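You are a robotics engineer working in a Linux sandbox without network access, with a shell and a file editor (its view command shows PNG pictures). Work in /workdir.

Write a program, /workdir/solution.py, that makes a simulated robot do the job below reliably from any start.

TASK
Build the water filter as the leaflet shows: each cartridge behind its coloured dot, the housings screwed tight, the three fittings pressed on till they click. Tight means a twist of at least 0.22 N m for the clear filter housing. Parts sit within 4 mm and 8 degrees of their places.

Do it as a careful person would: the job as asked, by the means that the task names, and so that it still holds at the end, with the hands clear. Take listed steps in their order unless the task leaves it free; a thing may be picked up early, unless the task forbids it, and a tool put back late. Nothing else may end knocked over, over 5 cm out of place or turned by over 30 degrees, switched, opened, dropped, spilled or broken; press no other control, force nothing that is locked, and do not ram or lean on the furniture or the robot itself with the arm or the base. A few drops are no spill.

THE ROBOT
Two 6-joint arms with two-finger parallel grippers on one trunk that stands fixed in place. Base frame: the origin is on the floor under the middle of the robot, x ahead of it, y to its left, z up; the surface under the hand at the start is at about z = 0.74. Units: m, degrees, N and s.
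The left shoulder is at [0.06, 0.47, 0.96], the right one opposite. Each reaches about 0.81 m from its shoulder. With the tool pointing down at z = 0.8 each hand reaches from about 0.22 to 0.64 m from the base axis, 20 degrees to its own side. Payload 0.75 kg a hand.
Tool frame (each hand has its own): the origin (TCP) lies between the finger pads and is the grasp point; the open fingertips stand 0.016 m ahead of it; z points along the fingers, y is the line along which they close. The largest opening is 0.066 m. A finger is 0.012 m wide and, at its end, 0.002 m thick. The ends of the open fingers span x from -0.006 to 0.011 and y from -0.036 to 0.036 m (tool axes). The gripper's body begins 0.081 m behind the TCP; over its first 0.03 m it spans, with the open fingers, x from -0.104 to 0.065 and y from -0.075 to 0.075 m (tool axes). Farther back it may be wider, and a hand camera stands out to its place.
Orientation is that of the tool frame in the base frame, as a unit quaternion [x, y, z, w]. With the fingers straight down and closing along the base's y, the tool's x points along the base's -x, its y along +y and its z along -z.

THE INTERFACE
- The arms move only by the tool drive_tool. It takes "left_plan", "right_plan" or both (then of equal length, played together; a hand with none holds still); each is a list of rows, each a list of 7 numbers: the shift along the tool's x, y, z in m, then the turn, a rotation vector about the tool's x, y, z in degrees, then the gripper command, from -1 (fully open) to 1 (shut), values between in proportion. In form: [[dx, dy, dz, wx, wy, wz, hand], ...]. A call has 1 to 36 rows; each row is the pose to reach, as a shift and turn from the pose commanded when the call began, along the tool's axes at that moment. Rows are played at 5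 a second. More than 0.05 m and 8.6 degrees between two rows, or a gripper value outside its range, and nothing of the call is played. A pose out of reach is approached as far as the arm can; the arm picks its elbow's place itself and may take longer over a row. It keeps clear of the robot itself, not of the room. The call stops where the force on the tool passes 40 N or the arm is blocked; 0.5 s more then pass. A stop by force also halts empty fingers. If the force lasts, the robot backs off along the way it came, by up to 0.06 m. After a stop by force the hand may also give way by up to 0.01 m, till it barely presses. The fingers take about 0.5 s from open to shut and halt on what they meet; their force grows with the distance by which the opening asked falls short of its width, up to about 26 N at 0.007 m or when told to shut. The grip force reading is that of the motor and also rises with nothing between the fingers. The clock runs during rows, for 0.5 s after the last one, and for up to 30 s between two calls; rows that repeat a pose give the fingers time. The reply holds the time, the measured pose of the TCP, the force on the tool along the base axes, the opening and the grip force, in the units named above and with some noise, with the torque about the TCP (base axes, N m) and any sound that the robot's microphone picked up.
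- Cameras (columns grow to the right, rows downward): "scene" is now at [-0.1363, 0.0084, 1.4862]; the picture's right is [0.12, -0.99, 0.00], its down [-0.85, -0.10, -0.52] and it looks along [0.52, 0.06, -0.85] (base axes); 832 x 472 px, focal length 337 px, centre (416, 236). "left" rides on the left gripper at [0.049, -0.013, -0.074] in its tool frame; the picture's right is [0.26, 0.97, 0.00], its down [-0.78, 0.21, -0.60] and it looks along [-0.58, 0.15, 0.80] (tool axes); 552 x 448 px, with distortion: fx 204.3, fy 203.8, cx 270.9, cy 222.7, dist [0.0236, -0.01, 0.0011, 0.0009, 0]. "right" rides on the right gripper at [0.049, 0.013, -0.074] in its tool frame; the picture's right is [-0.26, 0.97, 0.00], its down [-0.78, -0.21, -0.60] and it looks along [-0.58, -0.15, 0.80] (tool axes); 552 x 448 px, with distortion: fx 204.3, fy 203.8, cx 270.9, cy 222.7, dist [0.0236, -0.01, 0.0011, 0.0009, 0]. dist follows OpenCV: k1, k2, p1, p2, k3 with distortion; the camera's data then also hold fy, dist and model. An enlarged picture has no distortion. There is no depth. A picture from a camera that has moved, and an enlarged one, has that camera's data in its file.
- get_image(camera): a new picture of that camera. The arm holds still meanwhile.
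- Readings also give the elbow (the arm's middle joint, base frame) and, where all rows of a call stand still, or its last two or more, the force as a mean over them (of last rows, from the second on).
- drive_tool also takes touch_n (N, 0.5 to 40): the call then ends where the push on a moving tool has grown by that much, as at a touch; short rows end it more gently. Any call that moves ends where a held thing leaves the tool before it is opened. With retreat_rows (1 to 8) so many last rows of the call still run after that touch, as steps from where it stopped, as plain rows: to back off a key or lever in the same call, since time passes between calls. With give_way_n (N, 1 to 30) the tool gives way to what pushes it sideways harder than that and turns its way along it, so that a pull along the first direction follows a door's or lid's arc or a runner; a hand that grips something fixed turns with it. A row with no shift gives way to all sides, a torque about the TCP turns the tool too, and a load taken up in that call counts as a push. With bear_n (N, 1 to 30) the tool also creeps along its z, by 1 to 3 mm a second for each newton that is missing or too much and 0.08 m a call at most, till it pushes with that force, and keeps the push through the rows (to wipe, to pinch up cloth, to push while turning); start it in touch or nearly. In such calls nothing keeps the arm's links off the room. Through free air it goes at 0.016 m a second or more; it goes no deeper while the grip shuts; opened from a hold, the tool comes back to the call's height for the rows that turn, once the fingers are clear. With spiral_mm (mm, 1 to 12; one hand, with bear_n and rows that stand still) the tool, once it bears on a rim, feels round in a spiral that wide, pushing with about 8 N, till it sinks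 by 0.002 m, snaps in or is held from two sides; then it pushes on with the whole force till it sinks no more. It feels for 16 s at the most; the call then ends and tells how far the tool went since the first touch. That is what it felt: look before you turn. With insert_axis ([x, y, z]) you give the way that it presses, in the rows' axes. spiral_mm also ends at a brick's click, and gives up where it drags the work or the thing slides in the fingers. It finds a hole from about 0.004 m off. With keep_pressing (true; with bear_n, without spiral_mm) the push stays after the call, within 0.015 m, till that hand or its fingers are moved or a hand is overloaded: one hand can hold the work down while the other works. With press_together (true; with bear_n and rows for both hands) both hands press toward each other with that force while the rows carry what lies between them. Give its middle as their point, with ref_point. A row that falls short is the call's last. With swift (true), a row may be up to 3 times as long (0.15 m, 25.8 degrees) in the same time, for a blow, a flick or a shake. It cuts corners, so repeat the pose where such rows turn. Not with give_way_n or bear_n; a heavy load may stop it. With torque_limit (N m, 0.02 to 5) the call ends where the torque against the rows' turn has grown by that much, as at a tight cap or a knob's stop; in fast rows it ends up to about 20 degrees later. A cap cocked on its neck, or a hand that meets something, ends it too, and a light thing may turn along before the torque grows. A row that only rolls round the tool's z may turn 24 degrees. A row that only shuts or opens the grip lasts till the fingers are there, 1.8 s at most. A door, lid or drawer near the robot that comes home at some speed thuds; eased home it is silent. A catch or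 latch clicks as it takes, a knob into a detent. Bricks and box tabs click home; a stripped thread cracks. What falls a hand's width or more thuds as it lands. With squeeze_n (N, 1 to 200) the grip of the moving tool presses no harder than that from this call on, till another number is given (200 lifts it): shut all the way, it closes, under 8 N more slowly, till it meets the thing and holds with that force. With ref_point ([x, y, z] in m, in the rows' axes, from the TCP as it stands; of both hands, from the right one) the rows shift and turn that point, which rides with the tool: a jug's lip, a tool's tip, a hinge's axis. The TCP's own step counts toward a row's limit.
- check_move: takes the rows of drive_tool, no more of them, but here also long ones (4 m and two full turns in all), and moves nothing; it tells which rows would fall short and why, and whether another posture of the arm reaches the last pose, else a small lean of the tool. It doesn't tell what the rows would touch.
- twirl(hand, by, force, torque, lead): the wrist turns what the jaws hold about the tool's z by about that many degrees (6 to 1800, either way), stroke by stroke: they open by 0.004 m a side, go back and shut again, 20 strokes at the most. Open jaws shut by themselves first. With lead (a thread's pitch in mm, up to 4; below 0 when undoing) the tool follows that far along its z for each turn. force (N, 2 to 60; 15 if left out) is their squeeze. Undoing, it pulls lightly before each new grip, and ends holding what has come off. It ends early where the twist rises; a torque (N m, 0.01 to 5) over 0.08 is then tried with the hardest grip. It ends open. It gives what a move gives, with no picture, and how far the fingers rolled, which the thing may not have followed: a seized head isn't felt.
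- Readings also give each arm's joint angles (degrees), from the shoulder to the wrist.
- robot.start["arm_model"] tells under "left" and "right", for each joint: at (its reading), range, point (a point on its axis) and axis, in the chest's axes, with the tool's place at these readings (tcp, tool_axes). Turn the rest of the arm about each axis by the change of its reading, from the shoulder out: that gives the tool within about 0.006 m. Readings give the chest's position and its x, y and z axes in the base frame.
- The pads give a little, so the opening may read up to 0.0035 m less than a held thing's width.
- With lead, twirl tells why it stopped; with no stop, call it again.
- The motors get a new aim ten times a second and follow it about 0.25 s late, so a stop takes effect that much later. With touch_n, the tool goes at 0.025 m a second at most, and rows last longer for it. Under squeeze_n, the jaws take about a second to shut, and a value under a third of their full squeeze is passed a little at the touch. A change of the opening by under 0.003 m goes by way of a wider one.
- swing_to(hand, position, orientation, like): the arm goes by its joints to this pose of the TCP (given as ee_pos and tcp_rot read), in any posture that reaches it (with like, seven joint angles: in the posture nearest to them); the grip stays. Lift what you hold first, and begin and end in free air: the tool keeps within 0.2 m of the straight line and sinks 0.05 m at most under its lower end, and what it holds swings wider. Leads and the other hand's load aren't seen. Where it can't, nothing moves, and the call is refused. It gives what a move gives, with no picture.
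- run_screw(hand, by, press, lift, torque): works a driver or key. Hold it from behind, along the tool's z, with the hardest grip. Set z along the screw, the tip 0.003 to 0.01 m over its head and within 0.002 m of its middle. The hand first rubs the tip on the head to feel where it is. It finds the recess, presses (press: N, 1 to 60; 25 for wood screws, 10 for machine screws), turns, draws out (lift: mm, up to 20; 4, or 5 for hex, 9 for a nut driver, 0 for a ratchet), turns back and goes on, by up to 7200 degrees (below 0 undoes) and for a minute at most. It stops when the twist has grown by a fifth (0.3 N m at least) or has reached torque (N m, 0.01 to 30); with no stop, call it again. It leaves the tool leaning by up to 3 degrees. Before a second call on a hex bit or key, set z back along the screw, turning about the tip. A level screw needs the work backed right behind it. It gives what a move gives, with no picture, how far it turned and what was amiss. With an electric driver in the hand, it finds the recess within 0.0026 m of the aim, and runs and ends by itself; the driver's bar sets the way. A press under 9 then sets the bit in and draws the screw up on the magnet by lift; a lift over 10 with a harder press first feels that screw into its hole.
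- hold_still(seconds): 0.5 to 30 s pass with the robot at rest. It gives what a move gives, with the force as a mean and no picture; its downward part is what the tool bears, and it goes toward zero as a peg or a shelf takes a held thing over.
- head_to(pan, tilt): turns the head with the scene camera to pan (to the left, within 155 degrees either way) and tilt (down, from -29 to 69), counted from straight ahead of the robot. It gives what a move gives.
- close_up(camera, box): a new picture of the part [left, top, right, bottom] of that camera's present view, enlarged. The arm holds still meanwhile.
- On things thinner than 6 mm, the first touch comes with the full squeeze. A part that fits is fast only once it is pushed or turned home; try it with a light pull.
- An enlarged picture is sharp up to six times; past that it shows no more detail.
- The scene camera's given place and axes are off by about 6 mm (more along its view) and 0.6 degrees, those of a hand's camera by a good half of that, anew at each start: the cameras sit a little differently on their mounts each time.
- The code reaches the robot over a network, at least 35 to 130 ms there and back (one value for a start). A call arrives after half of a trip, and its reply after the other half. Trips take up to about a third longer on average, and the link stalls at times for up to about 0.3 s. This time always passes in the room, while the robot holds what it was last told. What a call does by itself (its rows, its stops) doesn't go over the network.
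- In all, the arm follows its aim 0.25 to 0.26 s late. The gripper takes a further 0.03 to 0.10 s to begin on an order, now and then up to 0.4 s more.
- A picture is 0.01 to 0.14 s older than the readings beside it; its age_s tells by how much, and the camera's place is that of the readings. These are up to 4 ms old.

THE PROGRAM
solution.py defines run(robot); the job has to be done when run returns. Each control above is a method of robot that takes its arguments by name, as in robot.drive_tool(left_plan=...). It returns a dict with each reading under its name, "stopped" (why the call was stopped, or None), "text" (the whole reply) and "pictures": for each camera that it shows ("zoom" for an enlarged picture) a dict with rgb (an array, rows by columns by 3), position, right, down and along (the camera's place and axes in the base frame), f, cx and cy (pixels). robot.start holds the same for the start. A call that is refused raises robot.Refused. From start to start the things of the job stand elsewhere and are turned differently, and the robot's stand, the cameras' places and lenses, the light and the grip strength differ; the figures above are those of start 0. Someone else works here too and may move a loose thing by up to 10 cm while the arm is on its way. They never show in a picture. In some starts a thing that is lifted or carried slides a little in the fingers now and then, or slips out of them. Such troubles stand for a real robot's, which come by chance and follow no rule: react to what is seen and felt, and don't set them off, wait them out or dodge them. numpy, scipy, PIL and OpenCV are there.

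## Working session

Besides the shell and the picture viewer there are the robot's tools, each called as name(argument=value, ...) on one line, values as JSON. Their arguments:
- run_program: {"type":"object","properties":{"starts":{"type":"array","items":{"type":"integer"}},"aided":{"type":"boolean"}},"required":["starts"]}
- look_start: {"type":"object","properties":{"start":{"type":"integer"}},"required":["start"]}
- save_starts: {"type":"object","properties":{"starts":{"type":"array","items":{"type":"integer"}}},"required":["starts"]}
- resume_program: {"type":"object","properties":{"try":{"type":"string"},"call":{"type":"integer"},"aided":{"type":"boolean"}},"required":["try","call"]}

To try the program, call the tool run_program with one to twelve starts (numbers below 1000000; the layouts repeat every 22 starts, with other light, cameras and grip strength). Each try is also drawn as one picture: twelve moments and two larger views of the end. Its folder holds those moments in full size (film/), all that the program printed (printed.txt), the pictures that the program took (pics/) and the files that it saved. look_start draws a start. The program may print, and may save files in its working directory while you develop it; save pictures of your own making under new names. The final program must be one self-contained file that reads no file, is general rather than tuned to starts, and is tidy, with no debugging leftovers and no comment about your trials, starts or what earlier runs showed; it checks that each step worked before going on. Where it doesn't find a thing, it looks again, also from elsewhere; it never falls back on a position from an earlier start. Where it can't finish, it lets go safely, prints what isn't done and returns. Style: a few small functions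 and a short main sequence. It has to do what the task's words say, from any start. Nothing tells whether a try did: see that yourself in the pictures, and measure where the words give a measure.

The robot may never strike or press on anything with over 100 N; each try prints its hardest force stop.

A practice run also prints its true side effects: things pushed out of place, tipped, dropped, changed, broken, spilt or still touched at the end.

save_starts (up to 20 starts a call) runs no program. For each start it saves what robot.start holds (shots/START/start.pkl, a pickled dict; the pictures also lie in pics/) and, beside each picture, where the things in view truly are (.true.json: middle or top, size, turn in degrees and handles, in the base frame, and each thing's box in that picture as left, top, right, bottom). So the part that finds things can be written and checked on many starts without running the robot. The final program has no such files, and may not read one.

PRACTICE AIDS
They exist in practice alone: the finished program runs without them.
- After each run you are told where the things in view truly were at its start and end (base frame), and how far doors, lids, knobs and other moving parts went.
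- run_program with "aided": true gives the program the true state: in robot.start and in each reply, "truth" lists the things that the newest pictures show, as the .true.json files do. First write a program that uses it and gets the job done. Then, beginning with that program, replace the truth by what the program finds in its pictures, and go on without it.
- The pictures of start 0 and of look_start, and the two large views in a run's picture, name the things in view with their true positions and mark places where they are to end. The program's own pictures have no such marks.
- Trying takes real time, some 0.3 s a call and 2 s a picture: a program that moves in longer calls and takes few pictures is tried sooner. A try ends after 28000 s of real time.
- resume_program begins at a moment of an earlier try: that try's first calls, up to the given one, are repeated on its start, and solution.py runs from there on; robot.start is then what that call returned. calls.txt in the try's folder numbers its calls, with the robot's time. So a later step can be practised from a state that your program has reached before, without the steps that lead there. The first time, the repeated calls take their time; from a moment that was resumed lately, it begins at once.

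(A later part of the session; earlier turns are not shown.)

run_program(starts=[112,113,115,116,118,119,120,123,124,125,127,129], aided=false)

```text
start 112: the program ran to its end; ended at 1367 s after 909 calls; force stops 0; side effects: none; picture: runs/033_start112/film.png
truly, at the start (base frame, m): water filter base middle [0.529, 0.025, 0.767], turned -90.0 degrees; orange sealing ring middle [0.36, 0.265, 0.743], turned 160.0 degrees; white cartridge middle [0.584, 0.216, 0.79], turned 91.0 degrees; blue end piece middle [0.515, 0.196, 0.746], turned -126.0 degrees; orange sealing ring middle [0.402, 0.176, 0.743], turned 107.0 degrees; black cartridge middle [0.457, 0.291, 0.79], turned 84.0 degrees; blue end piece middle [0.566, 0.289, 0.746], turned -56.0 degrees; orange sealing ring middle [0.37, 0.093, 0.743], turned 87.0 degrees; green cartridge middle [0.687, 0.275, 0.79], turned 69.0 degrees; blue end piece middle [0.43, -0.008, 0.746], turned -79.0 degrees; clear filter housing middle [0.524, -0.165, 0.802], turned 93.0 degrees; clear filter housing middle [0.612, -0.306, 0.802], turned 5.0 degrees; clear filter housing middle [0.382, -0.181, 0.802], turned 85.0 degrees; grey inlet elbow middle [0.36, -0.11, 0.755], turned -75.0 degrees; red flow knob middle [0.334, -0.255, 0.75], turned 149.0 degrees; swan neck spout middle [0.35, -0.004, 0.81], turned 119.0 degrees
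truly, at the end (base frame, m): water filter base middle [0.528, 0.028, 0.767], turned -89.0 degrees; orange sealing ring middle [0.552, -0.054, 0.771], turned 40.0 degrees; white cartridge middle [0.549, 0.112, 0.834], turned 52.0 degrees; blue end piece middle [0.55, 0.029, 0.884], turned -65.0 degrees; orange sealing ring middle [0.55, 0.111, 0.771], turned 27.0 degrees; black cartridge middle [0.55, 0.029, 0.834], turned -16.0 degrees; blue end piece middle [0.549, 0.112, 0.884], turned -76.0 degrees; orange sealing ring middle [0.55, 0.029, 0.771], turned 166.0 degrees; green cartridge middle [0.551, -0.055, 0.834], turned 119.0 degrees; blue end piece middle [0.551, -0.055, 0.884], turned -169.0 degrees; clear filter housing middle [0.549, 0.111, 0.836], turned 126.0 degrees; clear filter housing middle [0.551, -0.055, 0.836], turned 76.0 degrees; clear filter housing middle [0.55, 0.028, 0.836], turned 138.0 degrees; grey inlet elbow middle [0.485, 0.135, 0.783], turned -92.0 degrees; red flow knob middle [0.487, -0.012, 0.778], turned 30.0 degrees; swan neck spout middle [0.486, -0.095, 0.838], turned -93.0 degrees
done: install the ring
done: install the ring
done: install the ring
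done: install the black cartridge
done: install the white cartridge
done: install the green cartridge
done: install the end piece
done: install the end piece
done: install the end piece
done: install the housing
done: screw the housing
done: install the housing
done: screw the housing
done: install the housing
done: screw the housing
done: install the elbow
done: install the knob
done: install the spout
The water filter is built.

start 113: the program ran to its end; ended at 1504 s after 1033 calls; force stops 0; side effects: none; picture: runs/033_start113/film.png
truly, at the start (base frame, m): water filter base middle [0.579, -0.135, 0.767], turned -92.0 degrees; orange sealing ring middle [0.394, 0.126, 0.743], turned -18.0 degrees; white cartridge middle [0.609, 0.059, 0.79], turned 94.0 degrees; blue end piece middle [0.537, 0.034, 0.746], turned 101.0 degrees; orange sealing ring middle [0.446, 0.03, 0.743], turned 17.0 degrees; black cartridge middle [0.5, 0.107, 0.79], turned 95.0 degrees; blue end piece middle [0.564, 0.135, 0.746], turned 4.0 degrees; orange sealing ring middle [0.399, -0.08, 0.743], turned 100.0 degrees; green cartridge middle [0.639, 0.133, 0.79], turned 41.0 degrees; blue end piece middle [0.463, -0.037, 0.746], turned -83.0 degrees; clear filter housing middle [0.585, -0.311, 0.802], turned 87.0 degrees; clear filter housing middle [0.617, -0.434, 0.802], turned 110.0 degrees; clear filter housing middle [0.459, -0.246, 0.802], turned 115.0 degrees; grey inlet elbow middle [0.361, 0.057, 0.755], turned 157.0 degrees; red flow knob middle [0.395, -0.171, 0.75], turned -67.0 degrees; swan neck spout middle [0.43, -0.354, 0.81], turned 8.0 degrees
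truly, at the end (base frame, m): water filter base middle [0.579, -0.131, 0.767], turned -92.0 degrees; orange sealing ring middle [0.598, -0.215, 0.771], turned -122.0 degrees; white cartridge middle [0.606, -0.049, 0.834], turned 51.0 degrees; blue end piece middle [0.598, -0.215, 0.884], turned 121.0 degrees; orange sealing ring middle [0.605, -0.049, 0.771], turned -6.0 degrees; black cartridge middle [0.602, -0.132, 0.834], turned 121.0 degrees; blue end piece middle [0.606, -0.049, 0.884], turned -58.0 degrees; orange sealing ring middle [0.602, -0.132, 0.771], turned 159.0 degrees; green cartridge middle [0.598, -0.215, 0.834], turned 9.0 degrees; blue end piece middle [0.602, -0.132, 0.884], turned -106.0 degrees; clear filter housing middle [0.598, -0.215, 0.836], turned 96.0 degrees; clear filter housing middle [0.601, -0.132, 0.836], turned 150.0 degrees; clear filter housing middle [0.605, -0.049, 0.836], turned 154.0 degrees; grey inlet elbow middle [0.542, -0.022, 0.783], turned -95.0 degrees; red flow knob middle [0.536, -0.169, 0.778], turned 131.0 degrees; swan neck spout middle [0.53, -0.251, 0.838], turned -97.0 degrees
done: install the ring
done: install the ring
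done: install the ring
done: install the black cartridge
done: install the white cartridge
done: install the green cartridge
done: install the end piece
done: install the end piece
done: install the end piece
done: install the housing
done: screw the housing
done: install the housing
done: screw the housing
done: install the housing
done: screw the housing
done: install the elbow
done: install the knob
setback: the spout does not sit right
done: install the spout
The water filter is built.

start 115: the program ran to its end; ended at 1765 s after 1188 calls; force stops 0; side effects: none; picture: runs/033_start115/film.png
truly, at the start (base frame, m): water filter base middle [0.545, 0.01, 0.767], turned -90.0 degrees; orange sealing ring middle [0.648, 0.286, 0.743], turned -13.0 degrees; white cartridge middle [0.576, 0.223, 0.79], turned -8.0 degrees; blue end piece middle [0.33, 0.115, 0.746], turned 70.0 degrees; orange sealing ring middle [0.432, -0.069, 0.743], turned -24.0 degrees; black cartridge middle [0.386, 0.155, 0.79], turned 72.0 degrees; blue end piece middle [0.333, 0.248, 0.746], turned -24.0 degrees; orange sealing ring middle [0.333, -0.09, 0.743], turned -24.0 degrees; green cartridge middle [0.576, 0.282, 0.79], turned 112.0 degrees; blue end piece middle [0.501, -0.188, 0.746], turned -1.0 degrees; clear filter housing middle [0.575, -0.175, 0.802], turned -111.0 degrees; clear filter housing middle [0.585, -0.276, 0.802], turned 78.0 degrees; clear filter housing middle [0.434, -0.163, 0.802], turned 82.0 degrees; grey inlet elbow middle [0.422, 0.042, 0.755], turned -98.0 degrees; red flow knob middle [0.437, 0.102, 0.75], turned 13.0 degrees; swan neck spout middle [0.438, -0.285, 0.81], turned -23.0 degrees
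truly, at the end (base frame, m): water filter base middle [0.546, 0.017, 0.767], turned -88.0 degrees; orange sealing ring middle [0.572, -0.065, 0.771], turned -61.0 degrees; white cartridge middle [0.565, 0.1, 0.834], turned -26.0 degrees; blue end piece middle [0.569, 0.018, 0.884], turned -9.0 degrees; orange sealing ring middle [0.565, 0.1, 0.771], turned -13.0 degrees; black cartridge middle [0.569, 0.018, 0.834], turned -5.0 degrees; blue end piece middle [0.566, 0.1, 0.884], turned -144.0 degrees; orange sealing ring middle [0.569, 0.018, 0.771], turned -13.0 degrees; green cartridge middle [0.572, -0.065, 0.834], turned -165.0 degrees; blue end piece middle [0.573, -0.065, 0.884], turned 92.0 degrees; clear filter housing middle [0.565, 0.1, 0.836], turned -68.0 degrees; clear filter housing middle [0.568, 0.018, 0.836], turned 15.0 degrees; clear filter housing middle [0.572, -0.065, 0.836], turned -89.0 degrees; grey inlet elbow middle [0.5, 0.122, 0.783], turned -90.0 degrees; red flow knob middle [0.506, -0.025, 0.778], turned -44.0 degrees; swan neck spout middle [0.511, -0.107, 0.838], turned -85.0 degrees
done: install the ring
done: install the ring
done: install the ring
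done: install the black cartridge
done: install the white cartridge
done: install the green cartridge
done: install the end piece
done: install the end piece
done: install the end piece
setback: the housing has slipped
setback: the part has slipped out of the fingers
done: install the housing
done: screw the housing
done: install the housing
done: screw the housing
done: install the housing
done: screw the housing
done: install the elbow
done: install the knob
setback: the spout does not sit right
setback: the spout does not sit right
setback: the spout does not sit right
done: install the spout
The water filter is built.

start 116: the program ran to its end; ended at 1519 s after 986 calls; force stops 0; side effects: none; picture: runs/033_start116/film.png
truly, at the start (base frame, m): water filter base middle [0.492, -0.019, 0.767], turned -89.0 degrees; orange sealing ring middle [0.298, 0.216, 0.743], turned -75.0 degrees; white cartridge middle [0.503, 0.155, 0.79], turned 97.0 degrees; blue end piece middle [0.373, 0.179, 0.746], turned 92.0 degrees; orange sealing ring middle [0.298, 0.112, 0.743], turned 99.0 degrees; black cartridge middle [0.436, 0.166, 0.79], turned 84.0 degrees; blue end piece middle [0.387, 0.054, 0.746], turned 158.0 degrees; orange sealing ring middle [0.307, 0.021, 0.743], turned 76.0 degrees; green cartridge middle [0.473, 0.231, 0.79], turned 91.0 degrees; blue end piece middle [0.456, -0.178, 0.746], turned -103.0 degrees; clear filter housing middle [0.528, -0.27, 0.802], turned 91.0 degrees; clear filter housing middle [0.407, -0.298, 0.802], turned 66.0 degrees; clear filter housing middle [0.372, -0.199, 0.802], turned 83.0 degrees; grey inlet elbow middle [0.303, -0.118, 0.755], turned 161.0 degrees; red flow knob middle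 [0.377, -0.074, 0.75], turned 160.0 degrees; swan neck spout middle [0.306, -0.232, 0.81], turned 97.0 degrees
truly, at the end (base frame, m): water filter base middle [0.488, -0.014, 0.767], turned -85.0 degrees; orange sealing ring middle [0.517, -0.094, 0.771], turned 150.0 degrees; white cartridge middle [0.503, 0.071, 0.834], turned 111.0 degrees; blue end piece middle [0.503, 0.071, 0.884], turned -18.0 degrees; orange sealing ring middle [0.502, 0.07, 0.771], turned 113.0 degrees; black cartridge middle [0.51, -0.012, 0.834], turned -90.0 degrees; blue end piece middle [0.51, -0.012, 0.884], turned 143.0 degrees; orange sealing ring middle [0.509, -0.012, 0.771], turned 134.0 degrees; green cartridge middle [0.517, -0.095, 0.834], turned 26.0 degrees; blue end piece middle [0.517, -0.094, 0.884], turned -148.0 degrees; clear filter housing middle [0.517, -0.095, 0.836], turned 99.0 degrees; clear filter housing middle [0.502, 0.07, 0.836], turned 115.0 degrees; clear filter housing middle [0.51, -0.012, 0.836], turned -10.0 degrees; grey inlet elbow middle [0.436, 0.089, 0.783], turned -83.0 degrees; red flow knob middle [0.449, -0.058, 0.778], turned 166.0 degrees; swan neck spout middle [0.458, -0.14, 0.838], turned -83.0 degrees
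done: install the ring
done: install the ring
done: install the ring
setback: the black cartridge has slipped
done: install the black cartridge
done: install the white cartridge
done: install the green cartridge
done: install the end piece
done: install the end piece
done: install the end piece
done: install the housing
done: screw the housing
done: install the housing
done: screw the housing
done: install the housing
done: screw the housing
setback: the elbow does not sit right
done: install the elbow
done: install the knob
done: install the spout
The water filter is built.

start 118: the program ran to its end; ended at 1258 s after 881 calls; force stops 0; side effects: none; picture: runs/033_start118/film.png
truly, at the start (base frame, m): water filter base middle [0.504, -0.131, 0.767], turned -89.0 degrees; orange sealing ring middle [0.345, 0.107, 0.743], turned 87.0 degrees; white cartridge middle [0.5, 0.049, 0.79], turned -144.0 degrees; blue end piece middle [0.413, 0.033, 0.746], turned -157.0 degrees; orange sealing ring middle [0.331, 0.028, 0.743], turned 92.0 degrees; black cartridge middle [0.436, 0.126, 0.79], turned 72.0 degrees; blue end piece middle [0.396, -0.084, 0.746], turned 81.0 degrees; orange sealing ring middle [0.316, -0.092, 0.743], turned -45.0 degrees; green cartridge middle [0.606, 0.113, 0.79], turned 101.0 degrees; blue end piece middle [0.403, -0.182, 0.746], turned 108.0 degrees; clear filter housing middle [0.522, -0.333, 0.802], turned 96.0 degrees; clear filter housing middle [0.413, -0.408, 0.802], turned 99.0 degrees; clear filter housing middle [0.403, -0.318, 0.802], turned 91.0 degrees; grey inlet elbow middle [0.334, -0.204, 0.755], turned -73.0 degrees; red flow knob middle [0.279, -0.213, 0.75], turned -16.0 degrees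; swan neck spout middle [0.308, -0.399, 0.81], turned 131.0 degrees
truly, at the end (base frame, m): water filter base middle [0.503, -0.131, 0.767], turned -88.0 degrees; orange sealing ring middle [0.527, -0.214, 0.771], turned -9.0 degrees; white cartridge middle [0.521, -0.048, 0.834], turned 159.0 degrees; blue end piece middle [0.527, -0.214, 0.884], turned 155.0 degrees; orange sealing ring middle [0.522, -0.047, 0.771], turned 74.0 degrees; black cartridge middle [0.524, -0.131, 0.834], turned 114.0 degrees; blue end piece middle [0.525, -0.13, 0.884], turned 73.0 degrees; orange sealing ring middle [0.525, -0.131, 0.771], turned -53.0 degrees; green cartridge middle [0.527, -0.214, 0.834], turned 44.0 degrees; blue end piece middle [0.521, -0.048, 0.884], turned -161.0 degrees; clear filter housing middle [0.525, -0.131, 0.836], turned 109.0 degrees; clear filter housing middle [0.528, -0.214, 0.836], turned 136.0 degrees; clear filter housing middle [0.522, -0.048, 0.836], turned -134.0 degrees; grey inlet elbow middle [0.312, -0.044, 0.755], turned -140.0 degrees; red flow knob middle [0.279, -0.213, 0.75], turned -16.0 degrees; swan neck spout middle [0.308, -0.399, 0.81], turned 131.0 degrees
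done: install the ring
done: install the ring
done: install the ring
done: install the black cartridge
done: install the white cartridge
done: install the green cartridge
done: install the end piece
done: install the end piece
done: install the end piece
done: install the housing
done: screw the housing
done: install the housing
done: screw the housing
done: install the housing
done: screw the housing
setback: no way is found to carry the fallen elbow
setback: no way is found to carry the fallen elbow
setback: no way is found to carry the fallen elbow
setback: no way is found to carry the fallen elbow
setback: no way is found to carry the fallen elbow
setback: no way is found to carry the fallen elbow
setback: no way is found to carry the fallen elbow
setback: no way is found to carry the fallen elbow
setback: no way is found to carry the fallen elbow
Not done: could not install the elbow
Still to be fitted: elbow, knob, spout

start 119: the program ran to its end; ended at 1454 s after 1000 calls; force stops 0; side effects: none; picture: runs/033_start119/film.png
truly, at the start (base frame, m): water filter base middle [0.55, -0.043, 0.767], turned -89.0 degrees; orange sealing ring middle [0.361, 0.233, 0.743], turned 97.0 degrees; white cartridge middle [0.532, 0.149, 0.79], turned -63.0 degrees; blue end piece middle [0.528, 0.229, 0.746], turned 135.0 degrees; orange sealing ring middle [0.377, 0.13, 0.743], turned 101.0 degrees; black cartridge middle [0.445, 0.224, 0.79], turned 124.0 degrees; blue end piece middle [0.437, 0.052, 0.746], turned 122.0 degrees; orange sealing ring middle [0.35, 0.019, 0.743], turned -3.0 degrees; green cartridge middle [0.589, 0.247, 0.79], turned 175.0 degrees; blue end piece middle [0.416, -0.04, 0.746], turned 172.0 degrees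; clear filter housing middle [0.571, -0.229, 0.802], turned 99.0 degrees; clear filter housing middle [0.562, -0.328, 0.802], turned 110.0 degrees; clear filter housing middle [0.465, -0.236, 0.802], turned 89.0 degrees; grey inlet elbow middle [0.407, -0.305, 0.755], turned 84.0 degrees; red flow knob middle [0.464, -0.346, 0.75], turned 86.0 degrees; swan neck spout middle [0.357, -0.14, 0.81], turned -55.0 degrees
truly, at the end (base frame, m): water filter base middle [0.546, -0.043, 0.767], turned -89.0 degrees; orange sealing ring middle [0.57, -0.126, 0.771], turned 33.0 degrees; white cartridge middle [0.568, 0.041, 0.834], turned -122.0 degrees; blue end piece middle [0.568, 0.04, 0.884], turned -174.0 degrees; orange sealing ring middle [0.568, 0.04, 0.771], turned 17.0 degrees; black cartridge middle [0.569, -0.043, 0.834], turned 25.0 degrees; blue end piece middle [0.57, -0.125, 0.884], turned 103.0 degrees; orange sealing ring middle [0.569, -0.042, 0.771], turned -73.0 degrees; green cartridge middle [0.57, -0.125, 0.834], turned 133.0 degrees; blue end piece middle [0.569, -0.043, 0.884], turned -127.0 degrees; clear filter housing middle [0.569, -0.125, 0.836], turned 114.0 degrees; clear filter housing middle [0.568, -0.042, 0.836], turned 72.0 degrees; clear filter housing middle [0.567, 0.041, 0.836], turned 117.0 degrees; grey inlet elbow middle [0.504, 0.064, 0.783], turned -92.0 degrees; red flow knob middle [0.505, -0.083, 0.778], turned 148.0 degrees; swan neck spout middle [0.505, -0.166, 0.838], turned -91.0 degrees
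done: install the ring
done: install the ring
done: install the ring
done: install the black cartridge
done: install the white cartridge
done: install the green cartridge
done: install the end piece
done: install the end piece
done: install the end piece
done: install the housing
done: screw the housing
done: install the housing
done: screw the housing
done: install the housing
done: screw the housing
done: install the elbow
done: install the knob
setback: the spout does not sit right
setback: the spout does not sit right
done: install the spout
The water filter is built.

start 120: the program ran to its end; ended at 1362 s after 914 calls; force stops 0; side effects: none; picture: runs/033_start120/film.png
truly, at the start (base frame, m): water filter base middle [0.495, -0.09, 0.767], turned -90.0 degrees; orange sealing ring middle [0.635, 0.178, 0.743], turned -137.0 degrees; white cartridge middle [0.538, 0.072, 0.79], turned -173.0 degrees; blue end piece middle [0.404, 0.112, 0.746], turned 2.0 degrees; orange sealing ring middle [0.317, 0.174, 0.743], turned 24.0 degrees; black cartridge middle [0.347, 0.073, 0.79], turned 72.0 degrees; blue end piece middle [0.48, 0.104, 0.746], turned -130.0 degrees; orange sealing ring middle [0.296, -0.021, 0.743], turned 138.0 degrees; green cartridge middle [0.526, 0.178, 0.79], turned 94.0 degrees; blue end piece middle [0.451, -0.264, 0.746], turned -12.0 degrees; clear filter housing middle [0.528, -0.302, 0.802], turned 133.0 degrees; clear filter housing middle [0.403, -0.342, 0.802], turned 97.0 degrees; clear filter housing middle [0.329, -0.246, 0.802], turned 106.0 degrees; grey inlet elbow middle [0.325, -0.134, 0.755], turned 108.0 degrees; red flow knob middle [0.366, -0.059, 0.75], turned -3.0 degrees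; swan neck spout middle [0.299, -0.345, 0.81], turned -34.0 degrees
truly, at the end (base frame, m): water filter base middle [0.494, -0.091, 0.767], turned -89.0 degrees; orange sealing ring middle [0.517, -0.173, 0.771], turned -8.0 degrees; white cartridge middle [0.515, -0.008, 0.834], turned 127.0 degrees; blue end piece middle [0.517, -0.09, 0.884], turned -19.0 degrees; orange sealing ring middle [0.516, -0.008, 0.771], turned -175.0 degrees; black cartridge middle [0.517, -0.09, 0.834], turned 53.0 degrees; blue end piece middle [0.516, -0.008, 0.884], turned -73.0 degrees; orange sealing ring middle [0.517, -0.091, 0.771], turned 79.0 degrees; green cartridge middle [0.518, -0.173, 0.834], turned 35.0 degrees; blue end piece middle [0.518, -0.173, 0.884], turned 88.0 degrees; clear filter housing middle [0.516, -0.091, 0.836], turned 162.0 degrees; clear filter housing middle [0.515, -0.008, 0.836], turned 28.0 degrees; clear filter housing middle [0.517, -0.174, 0.836], turned 114.0 degrees; grey inlet elbow middle [0.451, 0.016, 0.783], turned -91.0 degrees; red flow knob middle [0.453, -0.132, 0.778], turned -13.0 degrees; swan neck spout middle [0.454, -0.214, 0.838], turned -89.0 degrees
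done: install the ring
done: install the ring
done: install the ring
done: install the black cartridge
done: install the white cartridge
done: install the green cartridge
done: install the end piece
done: install the end piece
done: install the end piece
done: install the housing
done: screw the housing
done: install the housing
done: screw the housing
done: install the housing
done: screw the housing
done: install the elbow
done: install the knob
done: install the spout
The water filter is built.

start 123: the program ran to its end; ended at 1487 s after 977 calls; force stops 0; side effects: none; picture: runs/033_start123/film.png
truly, at the start (base frame, m): water filter base middle [0.484, -0.04, 0.767], turned -90.0 degrees; orange sealing ring middle [0.314, 0.199, 0.743], turned 97.0 degrees; white cartridge middle [0.497, 0.14, 0.79], turned 79.0 degrees; blue end piece middle [0.388, 0.163, 0.746], turned 42.0 degrees; orange sealing ring middle [0.315, 0.119, 0.743], turned -83.0 degrees; black cartridge middle [0.401, 0.221, 0.79], turned 114.0 degrees; blue end piece middle [0.584, 0.259, 0.746], turned -81.0 degrees; orange sealing ring middle [0.308, -0.021, 0.743], turned -111.0 degrees; green cartridge middle [0.473, 0.202, 0.79], turned -92.0 degrees; blue end piece middle [0.386, -0.118, 0.746], turned -30.0 degrees; clear filter housing middle [0.525, -0.248, 0.802], turned 86.0 degrees; clear filter housing middle [0.408, -0.329, 0.802], turned 78.0 degrees; clear filter housing middle [0.369, -0.197, 0.802], turned 97.0 degrees; grey inlet elbow middle [0.271, -0.116, 0.755], turned 75.0 degrees; red flow knob middle [0.386, 0.108, 0.75], turned 169.0 degrees; swan neck spout middle [0.297, -0.224, 0.81], turned -95.0 degrees
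truly, at the end (base frame, m): water filter base middle [0.472, -0.032, 0.767], turned -84.0 degrees; orange sealing ring middle [0.503, -0.112, 0.771], turned -26.0 degrees; white cartridge middle [0.485, 0.054, 0.834], turned 105.0 degrees; blue end piece middle [0.504, -0.112, 0.884], turned 118.0 degrees; orange sealing ring middle [0.484, 0.054, 0.771], turned -56.0 degrees; black cartridge middle [0.494, -0.029, 0.834], turned 21.0 degrees; blue end piece middle [0.485, 0.054, 0.884], turned -104.0 degrees; orange sealing ring middle [0.494, -0.028, 0.771], turned -124.0 degrees; green cartridge middle [0.504, -0.112, 0.834], turned -125.0 degrees; blue end piece middle [0.494, -0.029, 0.884], turned 57.0 degrees; clear filter housing middle [0.494, -0.029, 0.836], turned 107.0 degrees; clear filter housing middle [0.503, -0.112, 0.836], turned -176.0 degrees; clear filter housing middle [0.484, 0.053, 0.836], turned -168.0 degrees; grey inlet elbow middle [0.418, 0.07, 0.783], turned -82.0 degrees; red flow knob middle [0.435, -0.076, 0.778], turned 177.0 degrees; swan neck spout middle [0.443, -0.158, 0.838], turned -85.0 degrees
done: install the ring
done: install the ring
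done: install the ring
done: install the black cartridge
done: install the white cartridge
done: install the green cartridge
done: install the end piece
done: install the end piece
done: install the end piece
done: install the housing
done: screw the housing
setback: the filter base is not where it was
done: install the housing
done: screw the housing
done: install the housing
done: screw the housing
done: install the elbow
done: install the knob
done: install the spout
The water filter is built.

start 124: the program ran to its end; ended at 1384 s after 918 calls; force stops 0; side effects: none; picture: runs/033_start124/film.png
truly, at the start (base frame, m): water filter base middle [0.497, 0.05, 0.767], turned -91.0 degrees; orange sealing ring middle [0.324, 0.378, 0.743], turned 165.0 degrees; white cartridge middle [0.529, 0.256, 0.79], turned 70.0 degrees; blue end piece middle [0.405, 0.215, 0.746], turned -147.0 degrees; orange sealing ring middle [0.331, 0.229, 0.743], turned 78.0 degrees; black cartridge middle [0.45, 0.337, 0.79], turned 87.0 degrees; blue end piece middle [0.366, 0.13, 0.746], turned -179.0 degrees; orange sealing ring middle [0.266, 0.092, 0.743], turned -102.0 degrees; green cartridge middle [0.524, 0.338, 0.79], turned 119.0 degrees; blue end piece middle [0.378, 0.003, 0.746], turned 0.0 degrees; clear filter housing middle [0.527, -0.162, 0.802], turned 90.0 degrees; clear filter housing middle [0.409, -0.213, 0.802], turned 78.0 degrees; clear filter housing middle [0.377, -0.125, 0.802], turned 102.0 degrees; grey inlet elbow middle [0.404, 0.274, 0.755], turned -139.0 degrees; red flow knob middle [0.342, 0.05, 0.75], turned 33.0 degrees; swan neck spout middle [0.288, -0.135, 0.81], turned 63.0 degrees
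truly, at the end (base frame, m): water filter base middle [0.477, 0.063, 0.767], turned -99.0 degrees; orange sealing ring middle [0.486, -0.022, 0.771], turned -112.0 degrees; white cartridge middle [0.513, 0.141, 0.834], turned 64.0 degrees; blue end piece middle [0.513, 0.141, 0.884], turned -130.0 degrees; orange sealing ring middle [0.499, 0.059, 0.771], turned -52.0 degrees; black cartridge middle [0.499, 0.059, 0.834], turned 67.0 degrees; blue end piece middle [0.499, 0.059, 0.884], turned -78.0 degrees; orange sealing ring middle [0.512, 0.141, 0.771], turned -114.0 degrees; green cartridge middle [0.486, -0.023, 0.834], turned 61.0 degrees; blue end piece middle [0.486, -0.022, 0.884], turned 75.0 degrees; clear filter housing middle [0.499, 0.059, 0.836], turned 30.0 degrees; clear filter housing middle [0.485, -0.023, 0.836], turned 15.0 degrees; clear filter housing middle [0.512, 0.141, 0.836], turned 144.0 degrees; grey inlet elbow middle [0.453, 0.175, 0.783], turned -102.0 degrees; red flow knob middle [0.429, 0.03, 0.778], turned 23.0 degrees; swan neck spout middle [0.416, -0.051, 0.838], turned -99.0 degrees
setback: the ring is not where it was
done: install the ring
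done: install the ring
setback: the part has slipped out of the fingers
done: install the ring
done: install the black cartridge
done: install the white cartridge
done: install the green cartridge
done: install the end piece
done: install the end piece
done: install the end piece
done: install the housing
done: screw the housing
done: install the housing
done: screw the housing
done: install the housing
done: screw the housing
done: install the elbow
done: install the knob
done: install the spout
The water filter is built.

start 125: the program ran to its end; ended at 1697 s after 994 calls; force stops 0; side effects: none; picture: runs/033_start125/film.png
truly, at the start (base frame, m): water filter base middle [0.495, -0.04, 0.767], turned -90.0 degrees; orange sealing ring middle [0.275, 0.222, 0.743], turned 58.0 degrees; white cartridge middle [0.519, 0.122, 0.79], turned 89.0 degrees; blue end piece middle [0.438, 0.168, 0.746], turned 46.0 degrees; orange sealing ring middle [0.304, 0.11, 0.743], turned -153.0 degrees; black cartridge middle [0.371, 0.233, 0.79], turned 94.0 degrees; blue end piece middle [0.658, 0.233, 0.746], turned -29.0 degrees; orange sealing ring middle [0.313, 0.023, 0.743], turned -174.0 degrees; green cartridge middle [0.5, 0.199, 0.79], turned 108.0 degrees; blue end piece middle [0.257, -0.154, 0.746], turned -3.0 degrees; clear filter housing middle [0.536, -0.247, 0.802], turned 99.0 degrees; clear filter housing middle [0.383, -0.291, 0.802], turned 77.0 degrees; clear filter housing middle [0.337, -0.159, 0.802], turned 90.0 degrees; grey inlet elbow middle [0.336, -0.063, 0.755], turned -47.0 degrees; red flow knob middle [0.293, -0.304, 0.75], turned -79.0 degrees; swan neck spout middle [0.394, 0.023, 0.81], turned -72.0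 degrees
truly, at the end (base frame, m): water filter base middle [0.48, -0.048, 0.767], turned -89.0 degrees; orange sealing ring middle [0.505, -0.13, 0.771], turned -40.0 degrees; white cartridge middle [0.501, 0.035, 0.834], turned 120.0 degrees; blue end piece middle [0.502, -0.048, 0.884], turned -42.0 degrees; orange sealing ring middle [0.501, 0.035, 0.771], turned 179.0 degrees; black cartridge middle [0.503, -0.047, 0.834], turned -14.0 degrees; blue end piece middle [0.5, 0.035, 0.884], turned -26.0 degrees; orange sealing ring middle [0.503, -0.047, 0.771], turned 167.0 degrees; green cartridge middle [0.504, -0.13, 0.834], turned -20.0 degrees; blue end piece middle [0.504, -0.13, 0.884], turned -161.0 degrees; clear filter housing middle [0.504, -0.131, 0.836], turned 100.0 degrees; clear filter housing middle [0.5, 0.035, 0.836], turned 58.0 degrees; clear filter housing middle [0.502, -0.048, 0.836], turned 21.0 degrees; grey inlet elbow middle [0.436, 0.058, 0.783], turned -90.0 degrees; red flow knob middle [0.439, -0.089, 0.778], turned 24.0 degrees; swan neck spout middle [0.404, -0.014, 0.768], turned -100.0 degrees
done: install the ring
done: install the ring
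done: install the ring
done: install the black cartridge
done: install the white cartridge
done: install the green cartridge
done: install the end piece
done: install the end piece
done: install the end piece
done: install the housing
done: screw the housing
done: install the housing
done: screw the housing
done: install the housing
done: screw the housing
done: install the elbow
setback: the knob does not go home
done: install the knob
setback: no way is found to carry the fallen spout
setback: no way is found to carry the fallen spout
setback: no way is found to carry the fallen spout
setback: no way is found to carry the fallen spout
setback: no way is found to carry the fallen spout
setback: no way is found to carry the fallen spout
setback: no way is found to carry the fallen spout
setback: no way is found to carry the fallen spout
setback: no way is found to carry the fallen spout
setback: no way is found to carry the fallen spout
Not done: could not install the spout
Still to be fitted: spout

start 127: the program ran to its end; ended at 537 s after 288 calls; force stops 0; side effects: none; picture: runs/033_start127/film.png
truly, at the start (base frame, m): water filter base middle [0.597, -0.089, 0.767], turned -90.0 degrees; orange sealing ring middle [0.4, 0.169, 0.743], turned 52.0 degrees; white cartridge middle [0.57, 0.087, 0.79], turned 81.0 degrees; blue end piece middle [0.441, -0.155, 0.746], turned 110.0 degrees; orange sealing ring middle [0.425, 0.068, 0.743], turned 89.0 degrees; black cartridge middle [0.514, 0.106, 0.79], turned -173.0 degrees; orange sealing ring middle [0.402, -0.025, 0.743], turned 179.0 degrees; green cartridge middle [0.603, 0.157, 0.79], turned -57.0 degrees; blue end piece middle [0.361, -0.153, 0.746], turned 89.0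 degrees; clear filter housing middle [0.631, -0.278, 0.802], turned 98.0 degrees; clear filter housing middle [0.542, -0.366, 0.802], turned 114.0 degrees; clear filter housing middle [0.527, -0.27, 0.802], turned 85.0 degrees; grey inlet elbow middle [0.489, -0.015, 0.755], turned -112.0 degrees; red flow knob middle [0.414, -0.383, 0.75], turned 32.0 degrees; swan neck spout middle [0.421, -0.299, 0.81], turned 37.0 degrees; nylon wheel middle [0.407, -0.47, 0.745], turned 90.0 degrees
truly, at the end (base frame, m): water filter base middle [0.597, -0.089, 0.767], turned -90.0 degrees; orange sealing ring middle [0.4, 0.169, 0.743], turned 52.0 degrees; white cartridge middle [0.404, -0.07, 0.79], turned 32.0 degrees; blue end piece middle [0.441, -0.155, 0.746], turned 110.0 degrees; orange sealing ring middle [0.425, 0.068, 0.743], turned 89.0 degrees; black cartridge middle [0.514, 0.106, 0.79], turned -173.0 degrees; blue end piece middle [0.624, 0.093, 0.746], turned 173.0 degrees; orange sealing ring middle [0.619, -0.088, 0.771], turned -120.0 degrees; green cartridge middle [0.603, 0.157, 0.79], turned -57.0 degrees; blue end piece middle [0.361, -0.153, 0.746], turned 89.0 degrees; clear filter housing middle [0.631, -0.278, 0.802], turned 98.0 degrees; clear filter housing middle [0.542, -0.366, 0.802], turned 114.0 degrees; clear filter housing middle [0.527, -0.27, 0.802], turned 85.0 degrees; grey inlet elbow middle [0.644, -0.383, 0.755], turned -135.0 degrees; red flow knob middle [0.414, -0.383, 0.75], turned 32.0 degrees; swan neck spout middle [0.421, -0.299, 0.81], turned 37.0 degrees
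done: install the ring
setback: no way is found to carry the ring
setback: no way is found to carry the ring
setback: no way is found to carry the ring
setback: no way is found to carry the ring
setback: no way is found to carry the ring
setback: no way is found to carry the ring
setback: no way is found to carry the ring
setback: no way is found to carry the ring
Not done: could not install the ring
Still to be fitted: ring, end piece, housing, ring, end piece, housing, end piece, housing, white cartridge, black cartridge, green cartridge, elbow, knob, spout

start 129: the program ran to its end; ended at 1420 s after 919 calls; force stops 0; side effects: none; picture: runs/033_start129/film.png
truly, at the start (base frame, m): water filter base middle [0.495, -0.04, 0.767], turned -90.0 degrees; orange sealing ring middle [0.332, 0.211, 0.743], turned -64.0 degrees; white cartridge middle [0.468, 0.143, 0.79], turned 65.0 degrees; blue end piece middle [0.399, 0.128, 0.746], turned -165.0 degrees; orange sealing ring middle [0.326, 0.106, 0.743], turned 91.0 degrees; black cartridge middle [0.444, 0.235, 0.79], turned 96.0 degrees; blue end piece middle [0.387, 0.006, 0.746], turned 73.0 degrees; orange sealing ring middle [0.292, 0.027, 0.743], turned 87.0 degrees; green cartridge middle [0.557, 0.23, 0.79], turned 54.0 degrees; blue end piece middle [0.275, -0.229, 0.746], turned -130.0 degrees; clear filter housing middle [0.511, -0.223, 0.802], turned 91.0 degrees; clear filter housing middle [0.369, -0.294, 0.802], turned 100.0 degrees; clear filter housing middle [0.352, -0.191, 0.802], turned 92.0 degrees; grey inlet elbow middle [0.306, -0.06, 0.755], turned -46.0 degrees; red flow knob middle [0.374, -0.091, 0.75], turned -68.0 degrees; swan neck spout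 middle [0.284, -0.344, 0.81], turned 127.0 degrees
truly, at the end (base frame, m): water filter base middle [0.494, -0.04, 0.767], turned -89.0 degrees; orange sealing ring middle [0.518, -0.122, 0.771], turned -144.0 degrees; white cartridge middle [0.515, 0.044, 0.834], turned 64.0 degrees; blue end piece middle [0.515, 0.044, 0.884], turned 116.0 degrees; orange sealing ring middle [0.515, 0.043, 0.771], turned 22.0 degrees; black cartridge middle [0.517, -0.039, 0.834], turned 156.0 degrees; blue end piece middle [0.517, -0.04, 0.884], turned 62.0 degrees; orange sealing ring middle [0.517, -0.039, 0.771], turned 47.0 degrees; green cartridge middle [0.517, -0.122, 0.834], turned -6.0 degrees; blue end piece middle [0.517, -0.122, 0.884], turned -89.0 degrees; clear filter housing middle [0.516, -0.04, 0.836], turned 49.0 degrees; clear filter housing middle [0.517, -0.123, 0.836], turned -149.0 degrees; clear filter housing middle [0.515, 0.043, 0.836], turned 123.0 degrees; grey inlet elbow middle [0.451, 0.067, 0.784], turned -90.0 degrees; red flow knob middle [0.453, -0.08, 0.778], turned -57.0 degrees; swan neck spout middle [0.454, -0.163, 0.838], turned -88.0 degrees
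done: install the ring
done: install the ring
done: install the ring
done: install the black cartridge
done: install the white cartridge
done: install the green cartridge
done: install the end piece
done: install the end piece
done: install the end piece
done: install the housing
done: screw the housing
done: install the housing
done: screw the housing
done: install the housing
done: screw the housing
done: install the elbow
done: install the knob
done: install the spout
The water filter is built.
```

```bash
cd /workdir; for s in 118 125 127; do ls runs/033_start$s runs/033_start$s/film; ls runs/033_start$s/pics | wc -l; done; ls dev; cat mk.sh; cat dev/h.py; cat dev/none.py; cat dev/mocks.sh
```

```text
runs/033_start118:
calls.txt
film
film.png
pics
printed.txt
solution.py

runs/033_start118/film:
00_0s.png
01_40s.png
02_76s.png
03_124s.png
04_200s.png
05_309s.png
06_425s.png
07_586s.png
08_724s.png
09_892s.png
10_1045s.png
11_1258s.png
584
runs/033_start125:
calls.txt
film
film.png
pics
printed.txt
solution.py

runs/033_start125/film:
00_0s.png
01_42s.png
02_88s.png
03_144s.png
04_227s.png
05_362s.png
06_596s.png
07_734s.png
08_909s.png
09_1118s.png
10_1381s.png
11_1697s.png
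498
runs/033_start127:
calls.txt
film
film.png
pics
printed.txt
solution.py

runs/033_start127/film:
00_0s.png
01_19s.png
02_42s.png
03_69s.png
04_92s.png
05_118s.png
06_143s.png
07_180s.png
08_257s.png
09_345s.png
10_436s.png
11_537s.png
380
an1.py
ba1.py
ba2.py
ba3.py
basemoves.py
data.py
drops.py
e1.py
e10.py
e11.py
e12.py
e13.py
e14.py
e15.py
e2.py
e3.py
e4.py
e5.py
e6.py
e7.py
e8.py
e9.py
ed.py
err.pkl
err.py
err2.py
fing.py
h.py
h_old.py
ins.py
kin0.py
leaf.py
lib.py
m.py
mock.py
mocks.sh
mounts.pkl
none.py
pf.py
slips.py
src_old
sv.py
t1.py
t10.py
t11.py
t12.py
t13.py
t14.py
t15.py
t16.py
t17.py
t18.py
t19.py
t2.py
t3.py
t4.py
t5.py
t6.py
t7.py
t8.py
t9.py
vis0.py
vis1.py
watch.py
xlib.py
#!/bin/sh
cat src/*.py dev/h.py "$@" > solution.py && python3 -m py_compile solution.py

# ---- experiment helpers
import pickle, time
from PIL import Image
np.set_printoptions(precision=2, suppress=True, linewidth=170)
def mm(v): return np.round(np.array(v) * ([1000] * 3 + [57.3] * 3)[:len(v)], 1)
def draw(pic, model, pose, name):
    px, n, c, _ = linearise(pic, model, pose, np.eye(6)[:, :1]); im = pic.rgb.copy(); im[pic.usable == 0] *= 0.8; im[pic.usable == 0, 2] += 30
    im = im.clip(0, 255).astype(np.uint8)
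    if len(px):
        o, s = pic.nearest_edges(px, n, c, 2)
        for p, oo, ss in zip(px, o, s): cv2.circle(im, tuple(np.round(p).astype(int).tolist()), 1, (0, 220, 0) if abs(oo) < 1 and ss > .3 else (255, 0, 255), -1)
    Image.fromarray(im).save(name, quality=88)
def extra(r): return [l[:250] for l in r['text'].split('\n') if not l.startswith(('clock', 'left_', 'right_', 'chest', 'head pan', 'left joints', 'right joints', 'truth'))]
import traceback, base64, zlib
FILE = []; FITS = []; MOVES = []; N = [0, 0, 0]; LAST = {}
def log(*a):
    if not FILE: FILE.append(open('log.txt', 'w'))
    print('#%d' % N[1], *a, file=FILE[0], flush=True)
def brief(a, tag=''):
    r = a.reply; log(tag, 't%.0f' % r['clock'], mm(a.pose()[:3, 3]), 'F', r[a.side + '_force'], 'M', r[a.side + '_moment'], 'w', a.width, extra(r))
class Spy:
    def __init__(s, robot): s.robot = robot; s.start = robot.start; s.Refused = robot.Refused
    def __getattr__(s, name):
        def call(**kw):
            if N[1] > CAP_CALLS: raise KeyboardInterrupt
            N[1] += 1; r = getattr(s.robot, name)(**kw); LAST['r'] = r
            if kw.get('camera') == 'scene' and 'truth' in r: LAST['truth'] = r['truth']
            e = [l for l in extra(r) if not l.startswith('stops so far')]
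            if e and name not in ('close_up', 'get_image'): log('   ', name, [l.replace('; the commanded pose is now the measured one', ' C=M').replace('approached as far as the arm can', '').replace('it sank and bears again, or is held from two sides', 'sank')[:150] for l in e])
            return r
        return call
_fit = fit
def fit(picture, model, pose, spread):
    f = _fit(picture, model, pose, spread); LAST['f'] = f, spread; return f
_observe = Bench.observe
def observe(self, camera, picture, body, model):
    before = body.pose(); ok = _observe(self, camera, picture, body, model); f, spread = LAST['f']; N[0] += 1
    name = body.shape.name if hasattr(body, 'shape') else 'fingers'
    draw(picture, model, f.pose, 'fit%03d_%s.jpg' % (N[0], name.replace(' ', '_')))
    FITS.append(dict(n=N[0], call=N[1], name=name, cam=picture.pose, f=picture.focal, c=picture.centre, usable=np.packbits(picture.usable), prior=before, pose=f.pose, spread=spread, q=f.quality, count=f.count, camera=camera.name, hand=camera.arm.pose() if camera.arm else None))
    log('  fit%d' % N[0], camera.name, name, 'OK' if ok else 'BAD', 'q%.2f' % f.quality, 'n%d' % f.count, 'chi%.1f' % norm(f.unknowns), mm(difference(f.pose, before)))
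    return ok
Bench.observe = observe
_lower = Arm.lower
def lower(self, pose, point=PINCH, tolerance=0.015, back=UP):
    n = N[1]
    try: _lower(self, pose, point, tolerance, back)
    finally:
        miss = apply(self.pose(), point) - apply(pose, point)
        MOVES.append(dict(call=N[1], n=N[1] - n, miss=miss, tol=tolerance, angles=self.angles))
        if N[1] - n > 8: log('  lower x%d' % (N[1] - n), mm(miss), np.degrees(self.angles).round(), 'lead', mm(self.lead.ravel()), 'F', self.force)
Arm.lower = lower
def dump(): pickle.dump((FITS, MOVES), open('log.pkl', 'wb'))
def truth_text(T, names, every=False): return [(t['name'][:5], *t['centre'], t['yaw'], t['tilt']) for t in T if any(n in t['name'] for n in names) and (every or t['foot_top_z'][0] > 0.745 or t['tilt'] or 'base' in t['name'])]
def show(robot, *names):
    if 'truth' in LAST: log('  truth', truth_text(robot.get_image(camera='scene')['truth'], names))
def hook(name, before=None, after=None, owner=None):
    old = getattr(owner, name) if owner else globals()[name]
    def new(*a, **k):
        if before: before(*a)
        r = old(*a, **k)
        if after: after(r, *a)
        return r
    setattr(owner, name, new) if owner else globals().__setitem__(name, new)
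def print(*a, **k):
    import builtins; builtins.print(*a, **k)
    if 'file' not in k: log('PRINT', *a)
def logged(name):
    old = globals()[name]
    def new(*a):
        t = time.time(); r = old(*a); LAST[name] = r, time.time() - t; return r
    globals()[name] = new
_cheapest = cheapest
def plan_after(r, b, parts, seat=None):
    cost, g, part, goal = r; c = b.tool_costs(g.arm, part, grasp_poses(part.foot(), part.shape, [g.azimuth + yaw_of(part.pose())], [g.tilt])[0], 0.05)[0]
    log('PLAN', part.shape.name, 'direct' if goal is seat else 'RELAY %s %s yaw %.0f' % ('RIGHT' * (goal.shape is not part.shape), mm(goal.at), np.degrees(goal.yaw)), g.arm.side, np.degrees(g[1:]).round(), mm(part.foot()), 'pick cost %.1f of %.1f' % (c, cost))
hook('plan', after=plan_after); hook('plan_righting', after=plan_after)
hook('pick', after=lambda r, b, p, g: log('in hand', mm(apply(p.local(), (0, 0, p.shape.grip_height))), g.arm.width))
def bear_before(a, force, *r):
    for p in LAST['b'].held(a): log('  bear', force, 'foot in base', mm(apply(inv(LAST['b'].base.pose()), p.pose()[:3, 3])), 'tool yaw %.0f' % np.degrees(yaw_of(inv(LAST['b'].base.pose()) @ a.pose())), 'slid', mm(difference(p.local(), p.anchor)))
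def bear_after(r, a, force, *x):
    for p in LAST['b'].held(a): log('  sunk', mm(apply(inv(LAST['b'].base.pose()), p.pose()[:3, 3])), a.force, a.width)
hook('bear', bear_before, bear_after, Arm)
def las_after(r, b, p, seat, scope):
    T = inv(b.base.pose()) @ p.pose(); log('  seen', mm(T[:3, 3]), 'lean', np.degrees(T[:2, 2]).round(1))
def swing_before(a, angles): LAST['low'] = a.pose()[2, 3]
def swing_after(r, a, angles):
    for p in LAST['b'].held(a): log('  carried', p.shape.name, 'foot at %.0f' % (1000 * (p.pose()[2, 3] - TABLE)), 'sag %.0f' % (1000 * (a.command - a.reading)[2, 3]))
hook('swing', swing_before, swing_after, Arm)
hook('look_at_seat', after=las_after)
hook('put', before=lambda p, anchor, spread, carrier=None: carrier and p.anchor is not None and log('  sits', mm(difference(p.local(), anchor))), owner=Thing)
hook('forget', before=lambda p: log('FORGET', p.shape.name, mm(p.pose()[:3, 3])), owner=Thing)
hook('judge', after=lambda r, pic, sh, pose, bl: (r[0] < 0.32 and sh is sh.upright or pic.focal > 1100 and r[0] > 0.22) and log('  judge', sh.name, '%.2f/%.2f' % (r[0], r[3]), mm(r[1][:2, 3]), '%.0f' % np.degrees(yaw_of(r[1])), 'f%d' % pic.focal))
hook('plan_strokes', after=lambda r, b, *h: log('STROKES', r[0].side, np.degrees(r[1]).round(), np.degrees(r[2][[0, -1]]).round()))
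def stroke_after(r, a, axis, angle, pull):
    LAST['turn'] = LAST.get('turn', 0) + np.degrees(r[0]); T = truth_text(a.robot.get_image(camera='scene')['truth'], ['housing', 'base']) if 'truth' in LAST and WATCH else ''
    log('  stroke %.0f sum %.0f' % (np.degrees(r[0]), LAST['turn']), bool(r[1]), 'pull', mm(pull[:2]), T and [t[1:] for t in T if t[0] == 'water' or norm(np.array(t[1:3]) - axis[:2]) < .03])
hook('stroke', after=stroke_after)
_routes = Bench.routes
def routes(b, arm, pose):
    L = []
    for r in _routes(b, arm, pose):
        L.append(r[0])
        if not r[0]: L = [len(L)]
        if not r[0] and (len(r[2]) > 1): log('  route', L[0])
        yield r
    log('  ROUTE crowded', (1000 * np.sqrt(L)).round())
Bench.routes = routes
hook('cartridge_order', before=lambda b: log('DOTS', *b.dots))
CAP_CALLS = 1400; WATCH = False; STATE = None; DONE = []
def save_state(b):
    things = [b.base] + b.parts; owners = things + b.arms
    start = dict(b.start0, pictures={k: dict(v, rgb=np.zeros(v['rgb'].shape, np.uint8)) for k, v in b.start0['pictures'].items()}, truth=None)
    s = dict(start=start, mean=b.belief.mean, cov=b.belief.covariance, done=list(DONE), origin=b.origin, dots=b.dots, call=N[1],
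             things=[(t.anchor, owners.index(t.carrier) if t.carrier else None, t.seated, t.sureness) for t in things], arms=[(a.lead, a.opening, a.command) for a in b.arms],
             cams=[(c.given, c.white, dict(c.lens, rgb=np.zeros(c.lens['rgb'].shape, np.uint8))) for c in [b.head] + [a.camera for a in b.arms]])
    open('state%02d_call%d.txt' % (len(DONE), N[1]), 'w').write('STATE = %r\n' % base64.b64encode(zlib.compress(pickle.dumps(s))))
def restore(robot):
    s = pickle.loads(zlib.decompress(base64.b64decode(STATE))); now = robot.start; robot.start = s['start']; b = Bench(robot); things = [b.base] + b.parts; owners = things + b.arms
    for a, v in zip(b.arms, s['arms']): a.read(now); a.lead, a.opening, a.command = v
    b.belief.mean, b.belief.covariance, b.origin, b.dots = s['mean'], s['cov'], s['origin'], s['dots']
    for t, (anchor, k, seated, sure) in zip(things, s['things']): t.anchor, t.carrier, t.seated, t.sureness = anchor, None if k is None else owners[k], seated, sure
    for c, v in zip([b.head] + [a.camera for a in b.arms], s['cams']): c.given, c.white, c.lens = v
    LAST['skip'] = s['done']; N[1] = s['call']; return b
_persist = persist
def persist(b, step, what):
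    if len(DONE) < len(LAST.get('skip', [])): DONE.append(LAST['skip'][len(DONE)]); return DONE[-1] is not None and b.parts[DONE[-1]]
    if len(DONE) >= STOP: raise Setback('dev stop')
    save_state(b); LAST['turn'] = 0; log('STEP', len(DONE), 'install' if step is install else 'screw', what.shape.name, 'real %.0f s' % (time.time() - LAST['t0']))
    r = _persist(b, step, what)
    DONE.append(r and b.parts.index(r)); dump(); show(b.robot, what.shape.name, 'base'); return r
STOP = 99
def init_after(r, b, robot): LAST['b'] = b; b.start0 = robot.start
hook('__init__', after=init_after, owner=Bench)
_run = run
def run(robot):
    LAST['t0'] = time.time()
    try:
        if STATE:
            b = restore(Spy(robot))
            try: build(b)
            except Setback as e: print('Not done:', e)
            recover(b)
        else: _run(Spy(robot))
    except KeyboardInterrupt: log('PRINT call cap')
    except Exception: log(traceback.format_exc()); raise
    finally: dump(); log('END real %.0f s' % (time.time() - LAST['t0']), 'began %.0f' % (LAST['t0'] % 100000), 'cpu %.0f' % time.process_time())

#!/bin/bash
# dev/mocks.sh starts... : planner summary on the mock
printf '%s\n' "$@" | xargs -P2 -I{} sh -c 'OMP_NUM_THREADS=1 python3 dev/mock.py {} fast > /tmp/mock{}.out 2>&1'
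for s in "$@"; do echo "$s: $(grep -E 'PLAN|PRINT|Error' /tmp/mock$s/log.txt | sed -E 's/^#[0-9]+ //; s/PLAN (....)[a-z ]* direct (.)[a-z]* \[ *([0-9]+)\. +([0-9]+)\..* of ([0-9]+).*/\1:\2\3,\4=\5/; s/PLAN (....)[a-z ]* RELAY.*\] (l|r)(eft|ight) .* of ([0-9]+).*/\1>\2\4/' | tr '\n' ' ')"; done
```

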